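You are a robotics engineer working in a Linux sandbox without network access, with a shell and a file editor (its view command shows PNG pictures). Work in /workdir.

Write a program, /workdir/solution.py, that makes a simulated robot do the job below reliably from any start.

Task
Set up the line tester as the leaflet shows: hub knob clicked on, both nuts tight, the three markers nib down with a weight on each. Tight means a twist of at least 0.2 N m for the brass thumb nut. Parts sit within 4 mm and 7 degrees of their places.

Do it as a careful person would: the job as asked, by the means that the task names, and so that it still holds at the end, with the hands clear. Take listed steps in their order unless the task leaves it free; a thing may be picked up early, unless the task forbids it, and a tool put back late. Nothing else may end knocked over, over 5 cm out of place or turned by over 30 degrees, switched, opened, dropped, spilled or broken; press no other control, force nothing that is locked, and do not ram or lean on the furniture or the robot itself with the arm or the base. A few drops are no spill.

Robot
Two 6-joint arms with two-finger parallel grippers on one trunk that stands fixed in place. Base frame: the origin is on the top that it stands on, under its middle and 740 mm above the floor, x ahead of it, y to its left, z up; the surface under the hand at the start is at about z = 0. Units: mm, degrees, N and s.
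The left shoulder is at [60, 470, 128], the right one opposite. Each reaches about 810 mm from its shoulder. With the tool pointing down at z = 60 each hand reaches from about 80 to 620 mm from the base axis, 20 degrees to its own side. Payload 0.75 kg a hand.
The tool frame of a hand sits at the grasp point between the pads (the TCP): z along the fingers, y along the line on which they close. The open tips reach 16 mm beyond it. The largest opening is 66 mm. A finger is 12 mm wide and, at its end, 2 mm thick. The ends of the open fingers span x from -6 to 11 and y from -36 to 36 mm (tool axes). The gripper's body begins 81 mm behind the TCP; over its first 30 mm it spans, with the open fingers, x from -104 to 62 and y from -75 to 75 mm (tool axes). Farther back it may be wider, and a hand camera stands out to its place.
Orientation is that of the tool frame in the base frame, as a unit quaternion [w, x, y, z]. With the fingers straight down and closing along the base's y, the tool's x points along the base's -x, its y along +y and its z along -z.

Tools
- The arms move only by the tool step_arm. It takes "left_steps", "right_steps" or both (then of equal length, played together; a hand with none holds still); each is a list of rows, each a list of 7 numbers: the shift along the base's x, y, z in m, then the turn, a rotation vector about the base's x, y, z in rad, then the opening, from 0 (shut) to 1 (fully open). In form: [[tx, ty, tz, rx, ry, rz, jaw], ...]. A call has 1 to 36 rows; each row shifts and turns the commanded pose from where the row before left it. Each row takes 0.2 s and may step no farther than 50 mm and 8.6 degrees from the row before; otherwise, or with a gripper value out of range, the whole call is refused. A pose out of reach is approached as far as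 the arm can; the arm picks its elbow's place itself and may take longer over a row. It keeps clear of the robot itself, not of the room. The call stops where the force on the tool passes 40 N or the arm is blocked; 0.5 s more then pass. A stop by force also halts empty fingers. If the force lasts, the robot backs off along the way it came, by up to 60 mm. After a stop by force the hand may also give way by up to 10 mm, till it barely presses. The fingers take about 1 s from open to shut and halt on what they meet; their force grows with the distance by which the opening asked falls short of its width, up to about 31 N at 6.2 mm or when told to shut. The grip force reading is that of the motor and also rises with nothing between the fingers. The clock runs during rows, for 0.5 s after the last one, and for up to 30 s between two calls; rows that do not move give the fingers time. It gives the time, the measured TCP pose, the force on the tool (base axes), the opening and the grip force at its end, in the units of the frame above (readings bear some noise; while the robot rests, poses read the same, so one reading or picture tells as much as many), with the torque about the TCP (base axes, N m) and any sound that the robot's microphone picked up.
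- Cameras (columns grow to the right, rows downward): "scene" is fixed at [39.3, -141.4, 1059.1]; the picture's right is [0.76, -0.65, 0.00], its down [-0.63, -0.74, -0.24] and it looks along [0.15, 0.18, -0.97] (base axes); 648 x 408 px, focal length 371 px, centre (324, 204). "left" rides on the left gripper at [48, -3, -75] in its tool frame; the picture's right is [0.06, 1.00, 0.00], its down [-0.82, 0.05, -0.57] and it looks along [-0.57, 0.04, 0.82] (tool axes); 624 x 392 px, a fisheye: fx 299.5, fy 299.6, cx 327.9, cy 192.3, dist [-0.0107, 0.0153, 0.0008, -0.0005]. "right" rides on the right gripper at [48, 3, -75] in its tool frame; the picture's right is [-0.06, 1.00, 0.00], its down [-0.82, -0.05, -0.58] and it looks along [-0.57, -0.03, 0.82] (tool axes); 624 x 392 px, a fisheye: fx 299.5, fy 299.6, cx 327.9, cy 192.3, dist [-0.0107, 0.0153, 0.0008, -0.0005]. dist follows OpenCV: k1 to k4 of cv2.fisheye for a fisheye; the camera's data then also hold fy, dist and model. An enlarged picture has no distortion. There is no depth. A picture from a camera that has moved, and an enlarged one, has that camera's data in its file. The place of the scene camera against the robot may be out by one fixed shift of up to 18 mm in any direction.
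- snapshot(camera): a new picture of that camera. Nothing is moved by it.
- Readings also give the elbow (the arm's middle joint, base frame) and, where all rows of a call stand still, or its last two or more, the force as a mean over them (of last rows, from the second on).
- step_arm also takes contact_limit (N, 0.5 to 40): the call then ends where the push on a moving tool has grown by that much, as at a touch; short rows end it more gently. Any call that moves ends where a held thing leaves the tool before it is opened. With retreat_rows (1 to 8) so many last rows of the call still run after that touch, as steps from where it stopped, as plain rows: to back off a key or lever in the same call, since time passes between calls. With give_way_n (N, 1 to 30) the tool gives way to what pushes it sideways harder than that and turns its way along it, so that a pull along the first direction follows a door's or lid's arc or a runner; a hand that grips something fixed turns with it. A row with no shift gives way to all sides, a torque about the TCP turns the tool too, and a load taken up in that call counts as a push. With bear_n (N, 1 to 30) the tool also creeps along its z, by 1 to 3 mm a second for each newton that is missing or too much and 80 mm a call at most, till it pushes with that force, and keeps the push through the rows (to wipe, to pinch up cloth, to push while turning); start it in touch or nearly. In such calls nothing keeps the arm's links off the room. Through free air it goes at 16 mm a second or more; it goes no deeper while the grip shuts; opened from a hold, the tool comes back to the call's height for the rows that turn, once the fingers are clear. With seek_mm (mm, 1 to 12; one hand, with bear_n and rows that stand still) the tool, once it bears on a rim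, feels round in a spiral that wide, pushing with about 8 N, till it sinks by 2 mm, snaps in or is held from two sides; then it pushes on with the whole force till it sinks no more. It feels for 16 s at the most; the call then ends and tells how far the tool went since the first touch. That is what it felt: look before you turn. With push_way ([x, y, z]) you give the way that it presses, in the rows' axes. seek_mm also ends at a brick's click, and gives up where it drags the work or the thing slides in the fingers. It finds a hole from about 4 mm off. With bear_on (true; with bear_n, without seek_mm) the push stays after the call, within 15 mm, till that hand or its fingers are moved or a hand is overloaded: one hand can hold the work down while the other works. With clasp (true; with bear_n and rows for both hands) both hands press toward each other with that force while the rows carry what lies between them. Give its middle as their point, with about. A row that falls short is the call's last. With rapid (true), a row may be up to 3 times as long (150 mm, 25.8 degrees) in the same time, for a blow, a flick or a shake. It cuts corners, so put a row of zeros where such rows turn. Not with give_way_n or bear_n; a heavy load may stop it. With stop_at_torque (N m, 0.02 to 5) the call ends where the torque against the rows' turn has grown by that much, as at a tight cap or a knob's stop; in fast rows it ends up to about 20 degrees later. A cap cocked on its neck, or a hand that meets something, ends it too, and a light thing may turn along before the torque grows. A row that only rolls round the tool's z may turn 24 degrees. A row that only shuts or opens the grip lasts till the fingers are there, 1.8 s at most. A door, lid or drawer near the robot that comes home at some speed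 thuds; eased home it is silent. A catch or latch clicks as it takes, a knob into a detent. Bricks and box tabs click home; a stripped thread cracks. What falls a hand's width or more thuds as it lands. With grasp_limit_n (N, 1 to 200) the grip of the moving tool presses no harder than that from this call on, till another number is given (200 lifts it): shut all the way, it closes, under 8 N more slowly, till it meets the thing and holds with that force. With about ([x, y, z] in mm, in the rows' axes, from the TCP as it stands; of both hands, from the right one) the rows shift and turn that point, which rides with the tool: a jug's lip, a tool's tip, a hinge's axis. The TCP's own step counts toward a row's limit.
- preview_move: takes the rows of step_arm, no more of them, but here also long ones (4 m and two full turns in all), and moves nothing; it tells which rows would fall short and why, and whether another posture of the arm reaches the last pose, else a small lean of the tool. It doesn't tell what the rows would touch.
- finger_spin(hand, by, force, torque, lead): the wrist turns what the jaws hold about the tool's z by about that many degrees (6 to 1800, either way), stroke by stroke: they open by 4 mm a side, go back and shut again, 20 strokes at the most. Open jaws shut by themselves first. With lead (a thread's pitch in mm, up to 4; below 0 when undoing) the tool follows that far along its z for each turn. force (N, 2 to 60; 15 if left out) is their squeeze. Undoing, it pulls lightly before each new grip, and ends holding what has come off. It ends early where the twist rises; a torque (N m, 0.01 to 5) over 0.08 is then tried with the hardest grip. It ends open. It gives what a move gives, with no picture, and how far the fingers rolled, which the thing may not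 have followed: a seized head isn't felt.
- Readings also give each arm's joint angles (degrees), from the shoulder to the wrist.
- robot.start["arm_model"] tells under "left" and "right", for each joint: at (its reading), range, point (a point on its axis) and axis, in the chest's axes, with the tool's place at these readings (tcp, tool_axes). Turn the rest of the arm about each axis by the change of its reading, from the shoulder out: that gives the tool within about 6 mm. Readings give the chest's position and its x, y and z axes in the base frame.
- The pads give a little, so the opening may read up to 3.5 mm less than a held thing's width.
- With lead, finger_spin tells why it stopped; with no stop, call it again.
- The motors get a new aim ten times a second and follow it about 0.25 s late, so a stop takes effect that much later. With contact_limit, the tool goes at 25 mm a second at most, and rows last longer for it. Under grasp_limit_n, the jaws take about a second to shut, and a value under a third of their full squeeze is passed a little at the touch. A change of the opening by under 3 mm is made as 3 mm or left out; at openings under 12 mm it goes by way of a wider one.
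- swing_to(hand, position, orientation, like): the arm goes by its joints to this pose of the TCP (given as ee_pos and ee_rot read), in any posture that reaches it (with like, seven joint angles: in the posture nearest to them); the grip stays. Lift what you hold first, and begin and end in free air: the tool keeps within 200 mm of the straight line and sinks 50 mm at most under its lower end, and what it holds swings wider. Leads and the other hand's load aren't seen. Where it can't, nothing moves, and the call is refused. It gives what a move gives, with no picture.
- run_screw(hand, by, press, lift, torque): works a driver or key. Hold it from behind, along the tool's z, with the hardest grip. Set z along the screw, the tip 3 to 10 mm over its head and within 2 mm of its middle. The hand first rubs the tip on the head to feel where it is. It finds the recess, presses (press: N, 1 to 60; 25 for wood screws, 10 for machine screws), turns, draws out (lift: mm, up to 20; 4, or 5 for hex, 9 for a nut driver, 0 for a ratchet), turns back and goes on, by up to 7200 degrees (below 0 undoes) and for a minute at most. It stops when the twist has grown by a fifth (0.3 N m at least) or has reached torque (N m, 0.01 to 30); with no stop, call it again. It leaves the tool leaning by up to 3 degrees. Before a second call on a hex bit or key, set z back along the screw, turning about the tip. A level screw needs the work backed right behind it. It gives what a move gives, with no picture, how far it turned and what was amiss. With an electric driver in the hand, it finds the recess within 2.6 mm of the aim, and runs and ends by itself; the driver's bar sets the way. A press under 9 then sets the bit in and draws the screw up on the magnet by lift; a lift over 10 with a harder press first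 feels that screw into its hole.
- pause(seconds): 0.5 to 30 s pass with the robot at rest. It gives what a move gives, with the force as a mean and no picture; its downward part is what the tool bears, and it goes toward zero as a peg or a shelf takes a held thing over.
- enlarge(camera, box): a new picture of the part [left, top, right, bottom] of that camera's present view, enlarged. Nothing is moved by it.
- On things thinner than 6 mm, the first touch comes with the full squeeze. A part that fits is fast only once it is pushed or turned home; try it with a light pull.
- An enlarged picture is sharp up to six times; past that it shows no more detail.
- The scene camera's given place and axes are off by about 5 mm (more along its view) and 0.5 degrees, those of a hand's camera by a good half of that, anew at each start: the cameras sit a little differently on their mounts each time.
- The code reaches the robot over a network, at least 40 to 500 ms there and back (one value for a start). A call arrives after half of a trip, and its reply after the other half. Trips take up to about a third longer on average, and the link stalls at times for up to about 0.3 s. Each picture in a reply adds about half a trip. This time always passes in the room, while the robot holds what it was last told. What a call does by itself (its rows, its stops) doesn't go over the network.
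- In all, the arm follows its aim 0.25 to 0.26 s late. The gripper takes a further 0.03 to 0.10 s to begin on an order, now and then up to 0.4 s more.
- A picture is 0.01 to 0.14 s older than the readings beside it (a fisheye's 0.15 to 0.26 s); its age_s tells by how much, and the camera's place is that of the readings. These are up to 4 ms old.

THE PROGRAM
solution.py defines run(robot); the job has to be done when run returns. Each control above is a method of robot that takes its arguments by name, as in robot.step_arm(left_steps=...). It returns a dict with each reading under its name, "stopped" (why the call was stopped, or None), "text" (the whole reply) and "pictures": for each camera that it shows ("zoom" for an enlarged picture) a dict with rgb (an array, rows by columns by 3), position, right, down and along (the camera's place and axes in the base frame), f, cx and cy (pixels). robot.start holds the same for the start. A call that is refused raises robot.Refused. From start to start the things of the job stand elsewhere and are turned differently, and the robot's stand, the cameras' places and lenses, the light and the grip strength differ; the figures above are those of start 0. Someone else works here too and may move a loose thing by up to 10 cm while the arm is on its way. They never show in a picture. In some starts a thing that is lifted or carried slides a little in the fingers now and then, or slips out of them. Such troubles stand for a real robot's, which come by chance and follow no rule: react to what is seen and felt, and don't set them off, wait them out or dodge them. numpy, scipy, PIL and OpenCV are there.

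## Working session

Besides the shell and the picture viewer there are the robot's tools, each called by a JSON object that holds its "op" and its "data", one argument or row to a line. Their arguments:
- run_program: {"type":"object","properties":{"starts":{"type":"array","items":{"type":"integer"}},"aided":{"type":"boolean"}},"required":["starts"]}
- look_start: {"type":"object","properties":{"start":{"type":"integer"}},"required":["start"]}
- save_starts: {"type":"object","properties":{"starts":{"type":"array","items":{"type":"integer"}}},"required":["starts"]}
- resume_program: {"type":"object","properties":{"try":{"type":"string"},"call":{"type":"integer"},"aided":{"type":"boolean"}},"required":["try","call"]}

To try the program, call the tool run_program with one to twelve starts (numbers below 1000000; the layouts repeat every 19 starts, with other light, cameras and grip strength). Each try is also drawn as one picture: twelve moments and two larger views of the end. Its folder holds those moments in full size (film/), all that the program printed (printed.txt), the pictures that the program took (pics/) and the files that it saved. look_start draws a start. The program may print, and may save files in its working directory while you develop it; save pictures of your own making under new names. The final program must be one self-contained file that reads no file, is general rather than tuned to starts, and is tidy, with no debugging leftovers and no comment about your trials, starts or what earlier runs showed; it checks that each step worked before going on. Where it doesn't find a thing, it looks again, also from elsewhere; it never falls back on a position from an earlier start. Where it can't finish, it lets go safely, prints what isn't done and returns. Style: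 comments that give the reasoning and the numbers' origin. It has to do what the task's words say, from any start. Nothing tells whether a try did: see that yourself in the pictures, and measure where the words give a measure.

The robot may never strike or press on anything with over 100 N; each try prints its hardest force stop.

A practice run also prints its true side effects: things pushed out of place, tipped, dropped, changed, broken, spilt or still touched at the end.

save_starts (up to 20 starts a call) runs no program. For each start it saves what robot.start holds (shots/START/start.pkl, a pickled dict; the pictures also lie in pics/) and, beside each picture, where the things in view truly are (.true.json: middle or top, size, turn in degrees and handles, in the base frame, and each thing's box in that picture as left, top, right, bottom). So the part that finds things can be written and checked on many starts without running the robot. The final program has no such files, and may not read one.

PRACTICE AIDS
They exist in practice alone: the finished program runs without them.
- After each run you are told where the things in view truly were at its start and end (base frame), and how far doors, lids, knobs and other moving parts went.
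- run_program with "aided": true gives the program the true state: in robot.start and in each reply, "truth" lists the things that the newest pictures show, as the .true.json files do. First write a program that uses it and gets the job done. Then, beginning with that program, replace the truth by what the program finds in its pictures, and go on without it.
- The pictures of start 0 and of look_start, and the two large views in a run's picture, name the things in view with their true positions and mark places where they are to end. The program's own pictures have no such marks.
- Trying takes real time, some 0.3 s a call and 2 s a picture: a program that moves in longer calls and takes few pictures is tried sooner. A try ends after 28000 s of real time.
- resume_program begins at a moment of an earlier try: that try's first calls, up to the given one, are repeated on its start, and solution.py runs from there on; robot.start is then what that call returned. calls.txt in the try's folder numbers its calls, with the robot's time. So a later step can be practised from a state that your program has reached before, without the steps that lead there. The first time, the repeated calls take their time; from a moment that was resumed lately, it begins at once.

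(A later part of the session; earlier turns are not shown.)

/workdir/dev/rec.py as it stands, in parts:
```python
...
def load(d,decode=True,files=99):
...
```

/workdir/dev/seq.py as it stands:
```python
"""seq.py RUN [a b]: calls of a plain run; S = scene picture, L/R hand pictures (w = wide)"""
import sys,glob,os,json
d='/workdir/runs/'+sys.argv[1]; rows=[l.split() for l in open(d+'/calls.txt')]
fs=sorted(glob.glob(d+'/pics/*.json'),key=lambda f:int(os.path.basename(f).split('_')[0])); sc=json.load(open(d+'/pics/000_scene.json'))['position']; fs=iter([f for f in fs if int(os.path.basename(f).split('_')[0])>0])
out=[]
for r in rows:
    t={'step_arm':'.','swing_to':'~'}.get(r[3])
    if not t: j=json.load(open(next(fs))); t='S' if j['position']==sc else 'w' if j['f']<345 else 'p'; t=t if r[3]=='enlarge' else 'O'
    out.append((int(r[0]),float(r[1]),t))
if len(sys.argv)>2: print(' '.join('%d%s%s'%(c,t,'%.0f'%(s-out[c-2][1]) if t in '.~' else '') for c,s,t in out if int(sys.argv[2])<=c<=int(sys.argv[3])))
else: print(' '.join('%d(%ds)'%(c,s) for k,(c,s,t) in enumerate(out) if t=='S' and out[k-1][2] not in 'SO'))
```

{"op": "run_program", "data": {
  "starts": [54,55,56,58]
}}

```text
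start 54: the program ran to its end; ended at 3975 s after 1737 calls; force stops 0; side effects: none; picture: runs/041_start54/film.png
truly, at the start (base frame, mm): bearing ring middle [299.0, -307.0, 13.0], turned 37.0 degrees; black turntable middle [378.0, 312.0, 24.0], turned -178.0 degrees; round test card middle [409.0, -200.0, 40.0], turned -90.0 degrees; spacer sleeve middle [137.0, -103.0, 10.0], turned 88.0 degrees; spacer sleeve middle [255.0, -189.0, 38.0], turned 1.0 degrees; yellow bridge middle [209.0, 70.0, 25.0], turned -90.0 degrees; guide bush middle [320.0, -112.0, 23.0], turned 88.0 degrees; black sample marker middle [268.0, 345.0, 82.0], turned -90.0 degrees; steel weight middle [218.0, 424.0, 20.0], turned 5.0 degrees; guide bush middle [230.0, -102.0, 23.0], turned -154.0 degrees; blue sample marker middle [268.0, 286.0, 82.0], turned -90.0 degrees; steel weight middle [211.0, 345.0, 20.0], turned -90.0 degrees; guide bush middle [239.0, -306.0, 23.0], turned 38.0 degrees; red sample marker middle [268.0, 405.0, 82.0], turned -90.0 degrees; steel weight middle [345.0, 466.0, 12.0], turned -178.0 degrees; red hub knob middle [188.0, -305.0, 21.0], turned -172.0 degrees
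truly, at the end (base frame, mm): bearing ring middle [355.0, 70.0, 25.0], turned -119.0 degrees; black turntable middle [355.0, 70.0, 44.0], turned -178.0 degrees; round test card middle [355.0, 70.0, 38.0], turned -25.0 degrees; spacer sleeve middle [354.0, 185.0, 50.0], turned 56.0 degrees; spacer sleeve middle [356.0, -43.0, 50.0], turned -133.0 degrees; yellow bridge middle [355.0, 71.0, 85.0], turned -90.0 degrees; guide bush middle [355.0, 104.0, 93.0], turned 29.0 degrees; black sample marker middle [356.0, 145.0, 108.0], turned 1.0 degrees; steel weight middle [355.0, 13.0, 173.0], turned 124.0 degrees; guide bush middle [355.0, 15.0, 93.0], turned 42.0 degrees; blue sample marker middle [356.0, 104.0, 108.0], turned 44.0 degrees; steel weight middle [357.0, 103.0, 173.0], turned -121.0 degrees; guide bush middle [355.0, 145.0, 93.0], turned -118.0 degrees; red sample marker middle [355.0, 14.0, 108.0], turned 27.0 degrees; steel weight middle [357.0, 145.0, 173.0], turned -4.0 degrees; red hub knob middle [355.0, 70.0, 51.0], turned 41.0 degrees
Trouble: the right arm stopped: stopped in row 6 (right hand): the held thing left the tool; the commanded pose is now the measured one.
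Trouble: the sleeve is not where it was.
Trouble: the right arm stopped: stopped in row 9 (right hand): the held thing left the tool; the commanded pose is now the measured one.
Trouble: the right arm stopped: stopped in row 6 (right hand): the held thing left the tool; the commanded pose is now the measured one.
A nut is tight: the wrist read 0.31 N m.
A nut is tight: the wrist read 0.33 N m.
The line tester is set up.

start 55: the program ran to its end; ended at 1918 s after 862 calls; force stops 0; side effects: none; picture: runs/041_start55/film.png
truly, at the start (base frame, mm): bearing ring middle [299.0, -215.0, 13.0], turned 22.0 degrees; black turntable middle [401.0, 340.0, 24.0], turned -90.0 degrees; round test card middle [409.0, -200.0, 40.0], turned -90.0 degrees; spacer sleeve middle [235.0, -226.0, 38.0], turned 131.0 degrees; spacer sleeve middle [279.0, -162.0, 38.0], turned -90.0 degrees; yellow bridge middle [209.0, 70.0, 25.0], turned -90.0 degrees; guide bush middle [183.0, -105.0, 23.0], turned -13.0 degrees; black sample marker middle [268.0, 345.0, 82.0], turned -90.0 degrees; steel weight middle [197.0, 387.0, 20.0], turned -109.0 degrees; guide bush middle [232.0, -165.0, 23.0], turned -148.0 degrees; blue sample marker middle [268.0, 285.0, 82.0], turned -90.0 degrees; steel weight middle [233.0, 324.0, 20.0], turned 5.0 degrees; guide bush middle [200.0, -360.0, 14.0], turned 46.0 degrees; red sample marker middle [268.0, 405.0, 82.0], turned -90.0 degrees; steel weight middle [251.0, 474.0, 12.0], turned 173.0 degrees; red hub knob middle [364.0, -301.0, 21.0], turned -164.0 degrees
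truly, at the end (base frame, mm): bearing ring middle [354.0, 67.0, 25.0], turned 53.0 degrees; black turntable middle [354.0, 67.0, 44.0], turned -61.0 degrees; round test card middle [355.0, 67.0, 38.0], turned -91.0 degrees; spacer sleeve middle [357.0, 180.0, 50.0], turned 85.0 degrees; spacer sleeve middle [352.0, -47.0, 50.0], turned 133.0 degrees; yellow bridge middle [355.0, 67.0, 85.0], turned -91.0 degrees; guide bush middle [356.0, 101.0, 93.0], turned -120.0 degrees; black sample marker middle [357.0, 141.0, 108.0], turned -119.0 degrees; steel weight middle [354.0, 11.0, 173.0], turned 40.0 degrees; guide bush middle [353.0, 13.0, 93.0], turned -1.0 degrees; blue sample marker middle [356.0, 101.0, 108.0], turned 43.0 degrees; steel weight middle [357.0, 101.0, 173.0], turned -87.0 degrees; guide bush middle [357.0, 141.0, 93.0], turned 164.0 degrees; red sample marker middle [354.0, 12.0, 108.0], turned 27.0 degrees; steel weight middle [359.0, 141.0, 173.0], turned 51.0 degrees; red hub knob middle [354.0, 67.0, 51.0], turned 73.0 degrees
Trouble: the turntable is not where it was.
A nut is tight: the wrist read 0.31 N m.
A nut is tight: the wrist read 0.32 N m.
The line tester is set up.

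start 56: the program ran to its end; ended at 1780 s after 829 calls; force stops 0; side effects: none; picture: runs/041_start56/film.png
truly, at the start (base frame, mm): bearing ring middle [306.0, -302.0, 13.0], turned -72.0 degrees; black turntable middle [401.0, 340.0, 24.0], turned -90.0 degrees; round test card middle [409.0, -200.0, 40.0], turned -90.0 degrees; spacer sleeve middle [492.0, 137.0, 38.0], turned 6.0 degrees; spacer sleeve middle [407.0, -305.0, 38.0], turned 79.0 degrees; yellow bridge middle [209.0, 70.0, 25.0], turned -90.0 degrees; guide bush middle [248.0, -222.0, 23.0], turned -106.0 degrees; black sample marker middle [268.0, 345.0, 82.0], turned -90.0 degrees; steel weight middle [256.0, 239.0, 20.0], turned 65.0 degrees; guide bush middle [202.0, -114.0, 23.0], turned -141.0 degrees; blue sample marker middle [268.0, 286.0, 82.0], turned -90.0 degrees; steel weight middle [489.0, 211.0, 20.0], turned 68.0 degrees; guide bush middle [345.0, -104.0, 23.0], turned 10.0 degrees; red sample marker middle [268.0, 405.0, 82.0], turned -90.0 degrees; steel weight middle [208.0, 311.0, 20.0], turned 98.0 degrees; red hub knob middle [194.0, -323.0, 16.0], turned -11.0 degrees
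truly, at the end (base frame, mm): black turntable middle [357.0, 70.0, 44.0], turned -120.0 degrees; round test card middle [357.0, 70.0, 38.0], turned -23.0 degrees; spacer sleeve middle [358.0, -44.0, 50.0], turned 49.0 degrees; spacer sleeve middle [355.0, 184.0, 50.0], turned 17.0 degrees; yellow bridge middle [356.0, 70.0, 85.0], turned -90.0 degrees; guide bush middle [356.0, 144.0, 93.0], turned 107.0 degrees; black sample marker middle [355.0, 145.0, 108.0], turned -92.0 degrees; steel weight middle [358.0, 103.0, 173.0], turned 110.0 degrees; guide bush middle [357.0, 15.0, 93.0], turned 53.0 degrees; blue sample marker middle [357.0, 104.0, 108.0], turned 58.0 degrees; steel weight middle [357.0, 14.0, 173.0], turned 38.0 degrees; guide bush middle [356.0, 104.0, 93.0], turned -93.0 degrees; red sample marker middle [357.0, 14.0, 108.0], turned 106.0 degrees; steel weight middle [355.0, 145.0, 173.0], turned 54.0 degrees; red hub knob middle [357.0, 70.0, 51.0], turned 109.0 degrees; brass thumb nut middle [358.0, -44.0, 98.0], turned 32.0 degrees
A nut is tight: the wrist read 0.32 N m.
A nut is tight: the wrist read 0.31 N m.
The line tester is set up.

start 58: the program ran to its end; ended at 1879 s after 811 calls; force stops 0; side effects: none; picture: runs/041_start58/film.png
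truly, at the start (base frame, mm): bearing ring middle [320.0, -419.0, 10.0], turned -15.0 degrees; black turntable middle [401.0, 240.0, 24.0], turned -90.0 degrees; round test card middle [409.0, -300.0, 40.0], turned -90.0 degrees; spacer sleeve middle [487.0, -32.0, 38.0], turned -162.0 degrees; spacer sleeve middle [273.0, -235.0, 38.0], turned 14.0 degrees; yellow bridge middle [209.0, -30.0, 25.0], turned -90.0 degrees; guide bush middle [244.0, -323.0, 23.0], turned -161.0 degrees; black sample marker middle [268.0, 245.0, 82.0], turned -90.0 degrees; steel weight middle [396.0, 396.0, 11.0], turned 49.0 degrees; guide bush middle [187.0, -228.0, 23.0], turned -15.0 degrees; blue sample marker middle [268.0, 185.0, 82.0], turned -90.0 degrees; steel weight middle [201.0, 144.0, 20.0], turned -164.0 degrees; guide bush middle [418.0, -397.0, 23.0], turned 170.0 degrees; red sample marker middle [268.0, 305.0, 82.0], turned -90.0 degrees; steel weight middle [213.0, 291.0, 20.0], turned -134.0 degrees; red hub knob middle [227.0, -401.0, 21.0], turned 144.0 degrees
truly, at the end (base frame, mm): black turntable middle [358.0, -29.0, 44.0], turned 105.0 degrees; round test card middle [359.0, -29.0, 38.0], turned -24.0 degrees; spacer sleeve middle [358.0, 85.0, 50.0], turned 173.0 degrees; spacer sleeve middle [358.0, -144.0, 50.0], turned 14.0 degrees; yellow bridge middle [358.0, -29.0, 85.0], turned -90.0 degrees; guide bush middle [359.0, -84.0, 93.0], turned -135.0 degrees; black sample marker middle [357.0, 45.0, 108.0], turned 45.0 degrees; steel weight middle [355.0, 45.0, 173.0], turned 167.0 degrees; guide bush middle [358.0, 5.0, 93.0], turned 136.0 degrees; blue sample marker middle [359.0, 5.0, 108.0], turned 149.0 degrees; steel weight middle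 [359.0, 6.0, 173.0], turned -14.0 degrees; guide bush middle [358.0, 45.0, 93.0], turned 66.0 degrees; red sample marker middle [358.0, -84.0, 108.0], turned -13.0 degrees; steel weight middle [357.0, -83.0, 173.0], turned 136.0 degrees; red hub knob middle [358.0, -29.0, 51.0], turned 171.0 degrees; brass thumb nut middle [358.0, -143.0, 98.0], turned -14.0 degrees
A nut is tight: the wrist read 0.32 N m.
A nut is tight: the wrist read 0.30 N m.
The line tester is set up.
```

View /workdir/runs/041_start54/film.png

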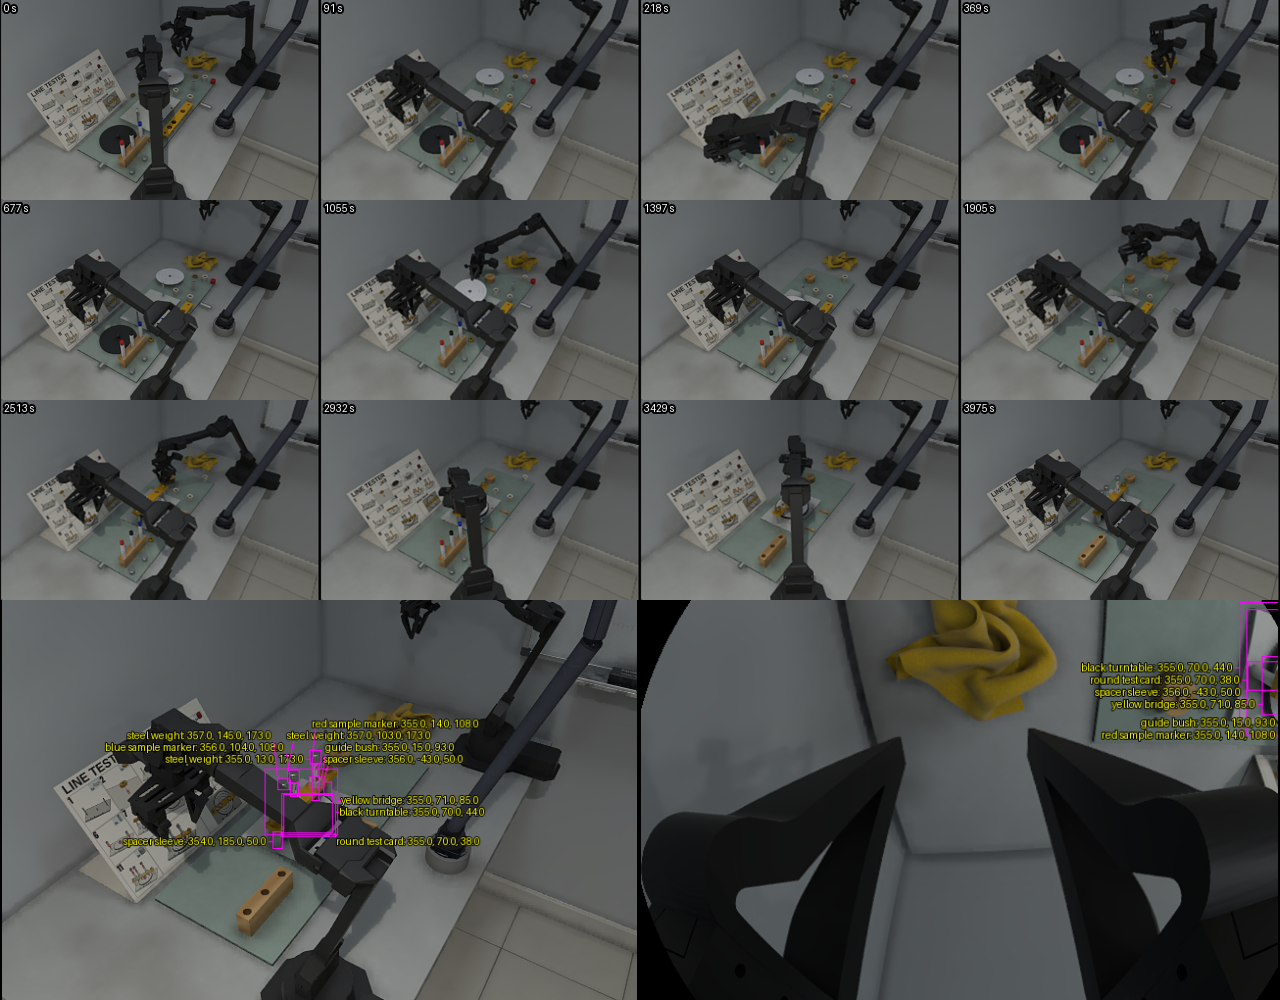

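```bash
cd /workdir; for s in 54 55 56 58; do python3 dev/seq.py 041_start$s; done; python3 dev/seq.py 037_start64; cat dev/pics.py
```

```text
266(561s) 525(1210s) 553(1285s) 695(1609s) 998(2277s) 1184(2677s) 1308(2949s) 1536(3513s) 1601(3661s) 1661(3791s) 1708(3898s)
133(273s) 328(703s) 520(1101s) 602(1278s) 833(1851s)
208(446s) 397(868s) 494(1055s) 707(1514s) 756(1622s) 800(1710s)
239(553s) 397(908s) 504(1146s) 730(1679s) 782(1805s)
120(257s) 236(502s) 469(1044s) 531(1191s) 736(1613s) 821(1798s) 1070(2431s)
"""pics.py RUN cols scale calls...: montage of the pictures taken at these calls of a plain run"""
import sys,glob,os,cv2,numpy as np,json
d='/workdir/runs/'+sys.argv[1]; cols=int(sys.argv[2]); sc=float(sys.argv[3])
calls=[int(l.split()[0]) for l in open(d+'/calls.txt') if l.split()[3] in('enlarge','snapshot')]
fs=sorted(glob.glob(d+'/pics/*.png'),key=lambda f:int(os.path.basename(f).split('_')[0])); fs=[f for f in fs if int(os.path.basename(f).split('_')[0])>0]
print(len(calls),len(fs)); m=dict(zip(calls,fs)); ims=[]
for c in map(int,sys.argv[4:]):
    im=cv2.imread(m[c]); im=np.clip(255*(im/np.percentile(im,99.5))**.7,0,255).astype(np.uint8); o=np.zeros((624,648,3),np.uint8); o[:im.shape[0],:im.shape[1]]=im[:624,:648]
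    o=cv2.resize(o,None,fx=sc,fy=sc,interpolation=cv2.INTER_AREA); cv2.putText(o,str(c),(4,16),0,.6,(0,255,255),1); ims.append(o); j=json.load(open(m[c][:-3]+'json')); print(c,os.path.basename(m[c]),j['position'],j['along'])
while len(ims)%cols: ims.append(0*ims[0])
cv2.imwrite('/workdir/tmp/m.png',np.vstack([np.hstack(ims[k:k+cols]) for k in range(0,len(ims),cols)]))
```

```bash
cd /workdir && python3 dev/seq.py 041_start54 535 556; python3 dev/seq.py 041_start54 680 700; python3 dev/seq.py 041_start54 985 1002;  python3 - <<'E'
import glob,json,os
d='/workdir/runs/041_start54'
sc=json.load(open(d+'/pics/000_scene.json'))['position']
rows=[l.split() for l in open(d+'/calls.txt')]
print([r[0] for r in rows if r[3]=='snapshot'])
E
```

```text
535w 536p 537.3 538.3 539.3 540.3 541.3 542.2 543.2 544.3 545.1 546.3 547p 548.9 549w 550p 551.3 552.7 553S 554.8 555w 556p
680w 681p 682.10 683w 684p 685.3 686.2 687.3 688.1 689.3 690.1 691.2 692~1 693.8 694.1 695S 696.8 697w 698p 699p 700p
985.6 986w 987p 988.3 989.2 990.1 991.3 992p 993.3 994.1 995.2 996~1 997.6 998S 999.8 1000w 1001p 1002p
['5', '86', '221', '341', '626', '768', '880', '1072']
```

```bash
cd /workdir && python3 dev/seq.py 041_start54 250 270; python3 dev/pics.py 041_start54 4 0.5 547 550 684 992 | cut -c1-60
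```

```text
250p 251.12 252.2 253w 254p 255.3 256.3 257.2 258.1 259.3 260p 261.3 262.1 263.2 264~1 265.4 266S 267.8 268w 269p 270p
844 844
547 598_zoom.png [350.7, -13.4, 194.1] [0.0894, -0.4033, -0.
550 601_zoom.png [149.9, -97.5, 143.0] [0.1082, -0.0083, -0.
684 739_zoom.png [72.9, -82.8, 144.6] [0.0775, -0.0612, -0.9
992 1052_zoom.png [222.1, -212.4, 137.3] [0.4371, 0.3998, -0
```

View /workdir/tmp/m.png

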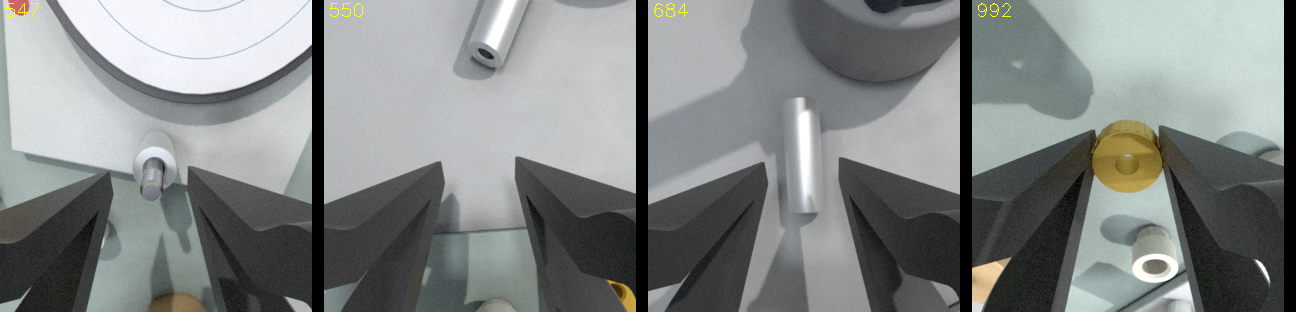

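{"op": "run_program", "data": {
  "starts": [59,60,61,62]
}}

```text
start 59: the program ran to its end; ended at 1995 s after 921 calls; force stops 0; side effects: none; picture: runs/042_start59/film.png
truly, at the start (base frame, mm): bearing ring middle [268.0, -309.0, 13.0], turned 71.0 degrees; black turntable middle [401.0, 240.0, 24.0], turned -90.0 degrees; round test card middle [409.0, -300.0, 40.0], turned -90.0 degrees; spacer sleeve middle [371.0, -439.0, 10.0], turned -2.0 degrees; spacer sleeve middle [301.0, -228.0, 38.0], turned -77.0 degrees; yellow bridge middle [209.0, -30.0, 25.0], turned -90.0 degrees; guide bush middle [362.0, -213.0, 23.0], turned 3.0 degrees; black sample marker middle [268.0, 245.0, 82.0], turned -90.0 degrees; steel weight middle [245.0, 343.0, 20.0], turned 123.0 degrees; guide bush middle [257.0, -390.0, 23.0], turned 84.0 degrees; blue sample marker middle [268.0, 185.0, 82.0], turned -90.0 degrees; steel weight middle [210.0, 198.0, 20.0], turned -154.0 degrees; guide bush middle [103.0, -222.0, 14.0], turned -95.0 degrees; red sample marker middle [268.0, 305.0, 82.0], turned -90.0 degrees; steel weight middle [179.0, 368.0, 12.0], turned -155.0 degrees; red hub knob middle [214.0, -375.0, 21.0], turned -90.0 degrees
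truly, at the end (base frame, mm): black turntable middle [358.0, -29.0, 44.0], turned 33.0 degrees; round test card middle [358.0, -29.0, 38.0], turned -81.0 degrees; spacer sleeve middle [358.0, -143.0, 50.0], turned -77.0 degrees; yellow bridge middle [358.0, -29.0, 85.0], turned -90.0 degrees; guide bush middle [358.0, 6.0, 93.0], turned -48.0 degrees; black sample marker middle [357.0, 44.0, 108.0], turned 55.0 degrees; steel weight middle [357.0, -86.0, 173.0], turned -161.0 degrees; guide bush middle [358.0, 45.0, 93.0], turned -37.0 degrees; blue sample marker middle [357.0, 6.0, 108.0], turned -153.0 degrees; steel weight middle [356.0, 6.0, 173.0], turned 116.0 degrees; guide bush middle [358.0, -84.0, 93.0], turned 4.0 degrees; red sample marker middle [358.0, -85.0, 108.0], turned -19.0 degrees; steel weight middle [356.0, 43.0, 173.0], turned -51.0 degrees; red hub knob middle [358.0, -29.0, 51.0], turned -139.0 degrees; brass thumb nut middle [358.0, -143.0, 98.0], turned -29.0 degrees; brass thumb nut middle [357.0, 85.0, 98.0], turned 50.0 degrees
A nut is tight: the wrist read 0.34 N m.
A nut is tight: the wrist read 0.31 N m.
The line tester is set up.

start 60: the program ran to its end; ended at 1998 s after 850 calls; force stops 0; side effects: none; picture: runs/042_start60/film.png
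truly, at the start (base frame, mm): bearing ring middle [508.0, -143.0, 10.0], turned -84.0 degrees; black turntable middle [401.0, 240.0, 24.0], turned -90.0 degrees; round test card middle [409.0, -300.0, 40.0], turned -90.0 degrees; spacer sleeve middle [279.0, -205.0, 38.0], turned -90.0 degrees; spacer sleeve middle [230.0, -442.0, 10.0], turned -175.0 degrees; yellow bridge middle [209.0, -30.0, 25.0], turned -90.0 degrees; guide bush middle [570.0, -222.0, 14.0], turned 78.0 degrees; black sample marker middle [268.0, 245.0, 82.0], turned -90.0 degrees; steel weight middle [274.0, 346.0, 20.0], turned 116.0 degrees; guide bush middle [214.0, -262.0, 23.0], turned -90.0 degrees; blue sample marker middle [268.0, 185.0, 82.0], turned -90.0 degrees; steel weight middle [207.0, 374.0, 12.0], turned -6.0 degrees; guide bush middle [224.0, -313.0, 23.0], turned -63.0 degrees; red sample marker middle [268.0, 305.0, 82.0], turned -90.0 degrees; steel weight middle [216.0, 218.0, 20.0], turned -107.0 degrees; red hub knob middle [283.0, -379.0, 21.0], turned 146.0 degrees
truly, at the end (base frame, mm): bearing ring middle [357.0, -30.0, 25.0], turned 39.0 degrees; black turntable middle [357.0, -30.0, 44.0], turned 29.0 degrees; round test card middle [358.0, -30.0, 38.0], turned -84.0 degrees; spacer sleeve middle [356.0, -144.0, 50.0], turned -90.0 degrees; spacer sleeve middle [358.0, 83.0, 50.0], turned -173.0 degrees; yellow bridge middle [358.0, -30.0, 85.0], turned -91.0 degrees; guide bush middle [357.0, -85.0, 93.0], turned -42.0 degrees; black sample marker middle [358.0, 45.0, 108.0], turned 44.0 degrees; steel weight middle [356.0, -83.0, 173.0], turned 175.0 degrees; guide bush middle [358.0, 4.0, 93.0], turned 120.0 degrees; blue sample marker middle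 [357.0, 4.0, 108.0], turned 48.0 degrees; steel weight middle [357.0, 45.0, 173.0], turned 152.0 degrees; guide bush middle [358.0, 45.0, 93.0], turned 161.0 degrees; red sample marker middle [357.0, -84.0, 108.0], turned -30.0 degrees; steel weight middle [356.0, 2.0, 173.0], turned 131.0 degrees; red hub knob middle [357.0, -30.0, 51.0], turned 71.0 degrees
A nut is tight: the wrist read 0.31 N m.
A nut is tight: the wrist read 0.32 N m.
The line tester is set up.

start 61: the program ran to its end; ended at 1924 s after 869 calls; force stops 0; side effects: none; picture: runs/042_start61/film.png
truly, at the start (base frame, mm): bearing ring middle [324.0, -126.0, 13.0], turned 124.0 degrees; black turntable middle [398.0, 427.0, 24.0], turned 169.0 degrees; round test card middle [409.0, -200.0, 40.0], turned -90.0 degrees; spacer sleeve middle [292.0, 228.0, 38.0], turned -5.0 degrees; spacer sleeve middle [448.0, -91.0, 38.0], turned 150.0 degrees; yellow bridge middle [209.0, 70.0, 25.0], turned -90.0 degrees; guide bush middle [199.0, -226.0, 23.0], turned 124.0 degrees; black sample marker middle [268.0, 345.0, 82.0], turned -90.0 degrees; steel weight middle [199.0, 416.0, 20.0], turned 76.0 degrees; guide bush middle [216.0, -130.0, 23.0], turned 22.0 degrees; blue sample marker middle [268.0, 285.0, 82.0], turned -90.0 degrees; steel weight middle [204.0, 277.0, 20.0], turned 97.0 degrees; guide bush middle [300.0, -380.0, 14.0], turned 124.0 degrees; red sample marker middle [268.0, 405.0, 82.0], turned -90.0 degrees; steel weight middle [313.0, 270.0, 20.0], turned 17.0 degrees; red hub knob middle [196.0, -288.0, 21.0], turned -122.0 degrees
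truly, at the end (base frame, mm): bearing ring middle [358.0, 70.0, 25.0], turned 167.0 degrees; black turntable middle [357.0, 70.0, 44.0], turned 109.0 degrees; round test card middle [358.0, 70.0, 38.0], turned -129.0 degrees; spacer sleeve middle [357.0, 184.0, 50.0], turned 11.0 degrees; spacer sleeve middle [358.0, -44.0, 50.0], turned 165.0 degrees; yellow bridge middle [358.0, 71.0, 85.0], turned -90.0 degrees; guide bush middle [358.0, 16.0, 93.0], turned -42.0 degrees; black sample marker middle [356.0, 144.0, 108.0], turned 75.0 degrees; steel weight middle [355.0, 142.0, 173.0], turned 2.0 degrees; guide bush middle [357.0, 105.0, 93.0], turned -155.0 degrees; blue sample marker middle [356.0, 105.0, 108.0], turned 87.0 degrees; steel weight middle [358.0, 14.0, 173.0], turned -53.0 degrees; guide bush middle [357.0, 144.0, 93.0], turned 76.0 degrees; red sample marker middle [358.0, 15.0, 108.0], turned -57.0 degrees; steel weight middle [354.0, 104.0, 173.0], turned 106.0 degrees; red hub knob middle [357.0, 70.0, 51.0], turned 14.0 degrees
A nut is tight: the wrist read 0.30 N m.
A nut is tight: the wrist read 0.31 N m.
The line tester is set up.

start 62: the program ran to its end; ended at 2189 s after 1024 calls; force stops 0; side effects: none; picture: runs/042_start62/film.png
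truly, at the start (base frame, mm): bearing ring middle [315.0, -200.0, 13.0], turned 172.0 degrees; black turntable middle [395.0, 296.0, 24.0], turned 90.0 degrees; round test card middle [409.0, -300.0, 40.0], turned -90.0 degrees; spacer sleeve middle [282.0, -300.0, 38.0], turned 73.0 degrees; spacer sleeve middle [416.0, -440.0, 10.0], turned -1.0 degrees; yellow bridge middle [209.0, -30.0, 25.0], turned -90.0 degrees; guide bush middle [214.0, -205.0, 23.0], turned -90.0 degrees; black sample marker middle [268.0, 245.0, 82.0], turned -90.0 degrees; steel weight middle [485.0, 136.0, 20.0], turned -100.0 degrees; guide bush middle [321.0, -254.0, 23.0], turned -161.0 degrees; blue sample marker middle [268.0, 185.0, 82.0], turned -90.0 degrees; steel weight middle [277.0, 368.0, 12.0], turned -3.0 degrees; guide bush middle [232.0, -262.0, 23.0], turned 26.0 degrees; red sample marker middle [268.0, 305.0, 82.0], turned -90.0 degrees; steel weight middle [194.0, 328.0, 20.0], turned 135.0 degrees; red hub knob middle [214.0, -375.0, 21.0], turned -90.0 degrees
truly, at the end (base frame, mm): black turntable middle [356.0, -30.0, 44.0], turned -90.0 degrees; round test card middle [356.0, -30.0, 38.0], turned -132.0 degrees; spacer sleeve middle [356.0, -144.0, 50.0], turned 88.0 degrees; spacer sleeve middle [357.0, 83.0, 50.0], turned 160.0 degrees; yellow bridge middle [356.0, -30.0, 85.0], turned -91.0 degrees; guide bush middle [357.0, 4.0, 93.0], turned 76.0 degrees; black sample marker middle [357.0, 43.0, 108.0], turned -32.0 degrees; steel weight middle [357.0, 7.0, 173.0], turned -117.0 degrees; guide bush middle [356.0, -85.0, 93.0], turned -179.0 degrees; blue sample marker middle [357.0, 5.0, 108.0], turned -7.0 degrees; steel weight middle [357.0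, 41.0, 173.0], turned 152.0 degrees; guide bush middle [357.0, 43.0, 93.0], turned -154.0 degrees; red sample marker middle [356.0, -85.0, 108.0], turned -31.0 degrees; steel weight middle [357.0, -84.0, 173.0], turned 1.0 degrees; red hub knob middle [356.0, -30.0, 51.0], turned 120.0 degrees; brass thumb nut middle [355.0, -144.0, 98.0], turned -102.0 degrees
A nut is tight: the wrist read 0.31 N m.
Trouble: the nut is not where it was.
A nut is tight: the wrist read 0.31 N m.
The line tester is set up.
```

{"op": "run_program", "data": {
  "starts": [67,70,76,83]
}}

```text
start 67: the program ran to its end; ended at 1845 s after 812 calls; force stops 0; side effects: none; picture: runs/043_start67/film.png
truly, at the start (base frame, mm): bearing ring middle [315.0, -414.0, 11.0], turned 74.0 degrees; black turntable middle [412.0, 326.0, 24.0], turned -180.0 degrees; round test card middle [409.0, -300.0, 40.0], turned -90.0 degrees; spacer sleeve middle [265.0, -393.0, 38.0], turned -71.0 degrees; spacer sleeve middle [218.0, -331.0, 38.0], turned 31.0 degrees; yellow bridge middle [209.0, -30.0, 25.0], turned -90.0 degrees; guide bush middle [109.0, -223.0, 14.0], turned 71.0 degrees; black sample marker middle [268.0, 245.0, 82.0], turned -90.0 degrees; guide bush middle [482.0, -209.0, 23.0], turned 172.0 degrees; blue sample marker middle [268.0, 186.0, 82.0], turned -90.0 degrees; steel weight middle [369.0, 147.0, 20.0], turned -38.0 degrees; guide bush middle [232.0, -278.0, 23.0], turned -112.0 degrees; red sample marker middle [268.0, 305.0, 82.0], turned -90.0 degrees; steel weight middle [483.0, 105.0, 20.0], turned 179.0 degrees; red hub knob middle [381.0, -393.0, 21.0], turned 142.0 degrees; brass thumb nut middle [365.0, -193.0, 17.0], turned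 178.0 degrees
truly, at the end (base frame, mm): black turntable middle [358.0, -29.0, 44.0], turned 0.0 degrees; round test card middle [358.0, -29.0, 38.0], turned -131.0 degrees; spacer sleeve middle [358.0, 84.0, 50.0], turned 123.0 degrees; spacer sleeve middle [358.0, -143.0, 50.0], turned 31.0 degrees; yellow bridge middle [359.0, -29.0, 85.0], turned -90.0 degrees; guide bush middle [359.0, 45.0, 93.0], turned 109.0 degrees; black sample marker middle [359.0, 46.0, 108.0], turned 105.0 degrees; steel weight middle [359.0, 47.0, 173.0], turned -107.0 degrees; guide bush middle [358.0, 5.0, 93.0], turned 37.0 degrees; blue sample marker middle [358.0, 4.0, 108.0], turned 49.0 degrees; steel weight middle [357.0, 2.0, 173.0], turned 8.0 degrees; guide bush middle [358.0, -84.0, 93.0], turned -126.0 degrees; red sample marker middle [359.0, -85.0, 108.0], turned 2.0 degrees; steel weight middle [359.0, -86.0, 173.0], turned -150.0 degrees; red hub knob middle [358.0, -29.0, 51.0], turned -166.0 degrees; brass thumb nut middle [358.0, -143.0, 98.0], turned 123.0 degrees
A nut is tight: the wrist read 0.31 N m.
A nut is tight: the wrist read 0.31 N m.
The line tester is set up.

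start 70: the program ran to its end; ended at 1785 s after 754 calls; force stops 0; side effects: none; picture: runs/043_start70/film.png
truly, at the start (base frame, mm): bearing ring middle [420.0, -399.0, 13.0], turned 133.0 degrees; black turntable middle [398.0, 265.0, 24.0], turned -173.0 degrees; round test card middle [409.0, -300.0, 40.0], turned -90.0 degrees; spacer sleeve middle [280.0, -423.0, 29.0], turned 79.0 degrees; spacer sleeve middle [291.0, -197.0, 38.0], turned 92.0 degrees; yellow bridge middle [209.0, -30.0, 25.0], turned -90.0 degrees; guide bush middle [211.0, -405.0, 23.0], turned -179.0 degrees; black sample marker middle [268.0, 245.0, 82.0], turned -90.0 degrees; steel weight middle [211.0, 305.0, 20.0], turned -90.0 degrees; guide bush middle [203.0, -202.0, 23.0], turned 61.0 degrees; blue sample marker middle [268.0, 185.0, 82.0], turned -90.0 degrees; steel weight middle [211.0, 245.0, 20.0], turned -90.0 degrees; guide bush middle [324.0, -367.0, 23.0], turned -25.0 degrees; red sample marker middle [268.0, 305.0, 82.0], turned -90.0 degrees; steel weight middle [211.0, 185.0, 20.0], turned -90.0 degrees; red hub knob middle [261.0, -338.0, 21.0], turned 21.0 degrees
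truly, at the end (base frame, mm): black turntable middle [356.0, -27.0, 44.0], turned 7.0 degrees; round test card middle [356.0, -28.0, 38.0], turned -83.0 degrees; spacer sleeve middle [354.0, 87.0, 50.0], turned -68.0 degrees; spacer sleeve middle [358.0, -141.0, 50.0], turned 93.0 degrees; yellow bridge middle [356.0, -28.0, 85.0], turned -89.0 degrees; guide bush middle [355.0, 46.0, 93.0], turned 62.0 degrees; black sample marker middle [355.0, 47.0, 108.0], turned 45.0 degrees; steel weight middle [355.0, 48.0, 173.0], turned 151.0 degrees; guide bush middle [355.0, 7.0, 93.0], turned -103.0 degrees; blue sample marker middle [356.0, 7.0, 108.0], turned -163.0 degrees; steel weight middle [356.0, -80.0, 173.0], turned 166.0 degrees; guide bush middle [356.0, -82.0, 93.0], turned 7.0 degrees; red sample marker middle [356.0, -81.0, 108.0], turned -11.0 degrees; steel weight middle [357.0, 6.0, 173.0], turned 134.0 degrees; red hub knob middle [356.0, -27.0, 51.0], turned -98.0 degrees; brass thumb nut middle [358.0, -142.0, 98.0], turned 62.0 degrees
A nut is tight: the wrist read 0.30 N m.
A nut is tight: the wrist read 0.34 N m.
The line tester is set up.

start 76: the program ran to its end; ended at 3159 s after 1372 calls; force stops 0; side effects: none; picture: runs/043_start76/film.png
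truly, at the start (base frame, mm): bearing ring middle [334.0, -381.0, 13.0], turned -11.0 degrees; black turntable middle [401.0, 240.0, 24.0], turned -90.0 degrees; round test card middle [409.0, -300.0, 40.0], turned -90.0 degrees; spacer sleeve middle [273.0, 135.0, 38.0], turned 64.0 degrees; spacer sleeve middle [396.0, -194.0, 38.0], turned -177.0 degrees; yellow bridge middle [209.0, -30.0, 25.0], turned -90.0 degrees; guide bush middle [265.0, -323.0, 23.0], turned 3.0 degrees; black sample marker middle [268.0, 245.0, 82.0], turned -90.0 degrees; steel weight middle [203.0, 284.0, 20.0], turned -105.0 degrees; guide bush middle [302.0, -216.0, 23.0], turned 174.0 degrees; blue sample marker middle [268.0, 186.0, 82.0], turned -90.0 degrees; steel weight middle [151.0, 343.0, 12.0], turned -88.0 degrees; guide bush middle [242.0, -267.0, 23.0], turned -123.0 degrees; red sample marker middle [268.0, 305.0, 82.0], turned -90.0 degrees; steel weight middle [260.0, 362.0, 13.0], turned 178.0 degrees; red hub knob middle [224.0, -372.0, 21.0], turned -117.0 degrees
truly, at the end (base frame, mm): bearing ring middle [357.0, -29.0, 25.0], turned 4.0 degrees; black turntable middle [357.0, -29.0, 44.0], turned 89.0 degrees; round test card middle [357.0, -30.0, 38.0], turned -84.0 degrees; spacer sleeve middle [357.0, 84.0, 50.0], turned 48.0 degrees; spacer sleeve middle [358.0, -143.0, 50.0], turned -178.0 degrees; yellow bridge middle [357.0, -30.0, 85.0], turned -90.0 degrees; guide bush middle [358.0, 44.0, 93.0], turned -72.0 degrees; black sample marker middle [358.0, 45.0, 108.0], turned -13.0 degrees; steel weight middle [358.0, 2.0, 173.0], turned 120.0 degrees; guide bush middle [357.0, 4.0, 93.0], turned 57.0 degrees; blue sample marker middle [358.0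, 3.0, 108.0], turned -12.0 degrees; steel weight middle [357.0, 45.0, 173.0], turned 63.0 degrees; guide bush middle [358.0, -85.0, 93.0], turned -123.0 degrees; red sample marker middle [359.0, -84.0, 108.0], turned -18.0 degrees; steel weight middle [360.0, -84.0, 173.0], turned 51.0 degrees; red hub knob middle [357.0, -29.0, 51.0], turned 49.0 degrees
A nut is tight: the wrist read 0.32 N m.
A nut is tight: the wrist read 0.31 N m.
Trouble: the bush is not where it was.
Trouble: the left arm stopped: out of reach.
Trouble: the left arm stopped: out of reach.
Trouble: the left arm stopped: out of reach.
Trouble: the left arm stopped: out of reach.
Trouble: the left arm stopped: out of reach.
The line tester is set up.

start 83: the program ran to its end; ended at 1879 s after 866 calls; force stops 1, the hardest at 40 N; side effects: none; picture: runs/043_start83/film.png
truly, at the start (base frame, mm): 
truly, at the end (base frame, mm): bearing ring middle [358.0, 71.0, 25.0], turned 165.0 degrees; black turntable middle [358.0, 70.0, 44.0], turned 113.0 degrees; round test card middle [359.0, 70.0, 38.0], turned -84.0 degrees; spacer sleeve middle [359.0, -43.0, 50.0], turned -56.0 degrees; spacer sleeve middle [358.0, 184.0, 50.0], turned -123.0 degrees; yellow bridge middle [359.0, 71.0, 85.0], turned -90.0 degrees; guide bush middle [358.0, 104.0, 93.0], turned -48.0 degrees; black sample marker middle [358.0, 145.0, 108.0], turned -117.0 degrees; steel weight middle [360.0, 17.0, 173.0], turned 141.0 degrees; guide bush middle [360.0, 16.0, 93.0], turned -166.0 degrees; blue sample marker middle [358.0, 104.0, 108.0], turned -89.0 degrees; steel weight middle [358.0, 145.0, 173.0], turned 7.0 degrees; guide bush middle [358.0, 145.0, 93.0], turned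 136.0 degrees; red sample marker middle [360.0, 16.0, 108.0], turned 93.0 degrees; steel weight middle [358.0, 102.0, 173.0], turned -92.0 degrees; red hub knob middle [358.0, 70.0, 51.0], turned -102.0 degrees
Trouble: the right arm stopped: stopped in row 3 (right hand): the force on the tool passed its limit at 40 N (the readings are from after the stop); the commanded pose is now the measured one.
A nut is tight: the wrist read 0.31 N m.
A nut is tight: the wrist read 0.31 N m.
The line tester is set up.
```

```bash
cd /workdir; python3 dev/seq.py 043_start76; python3 dev/seq.py 043_start83; cat tmp/tcp.py; grep snapshot runs/043_start76/calls.txt runs/043_start83/calls.txt
```

```text
236(592s) 380(922s) 468(1134s) 519(1264s) 764(1834s) 857(2028s) 950(2219s) 1042(2401s) 1136(2597s) 1265(2870s) 1340(3066s)
118(248s) 330(713s) 499(1053s) 582(1221s) 837(1812s)
import sys,glob,os,numpy as np,json
d='/workdir/runs/'+sys.argv[1]
calls=[int(l.split()[0]) for l in open(d+'/calls.txt') if l.split()[3] in('enlarge','snapshot')]
fs=sorted(glob.glob(d+'/pics/*.png'),key=lambda f:int(os.path.basename(f).split('_')[0])); fs=[f for f in fs if int(os.path.basename(f).split('_')[0])>0]
m=dict(zip(calls,fs))
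for c in calls:
    if int(sys.argv[2])<=c<=int(sys.argv[3]):
        j=json.load(open(m[c][:-3]+'json'))
        if j['position'][2]>900: continue
        R=np.array([j['right'],j['down'],j['along']]).T
        out=[]
        for side,s in (('L',1),('R',-1)):
            M=np.array([[.06*s,1,0],[-.82,.05*s,-.57],[-.57,.035*s,.82]]).T
            Rt=R@M.T; p=np.array(j['position'])-Rt@np.array([48,-3*s,-75])
            out.append((side,p.round(1),Rt[:,2].round(2),round(float(np.degrees(np.arctan2(Rt[1,0],Rt[0,0]))))))
        print(c,out[0 if sys.argv[4]=='L' else 1])
runs/043_start76/calls.txt:6 18.2 s snapshot
runs/043_start76/calls.txt:87 146.4 s snapshot
runs/043_start76/calls.txt:592 1377.7 s snapshot
runs/043_start76/calls.txt:838 1956.0 s snapshot
runs/043_start76/calls.txt:931 2147.2 s snapshot
runs/043_start76/calls.txt:1023 2332.2 s snapshot
runs/043_start76/calls.txt:1116 2519.8 s snapshot
runs/043_start76/calls.txt:1211 2720.2 s snapshot
runs/043_start83/calls.txt:5 15.2 s snapshot
runs/043_start83/calls.txt:86 127.6 s snapshot
runs/043_start83/calls.txt:192 329.9 s snapshot
```

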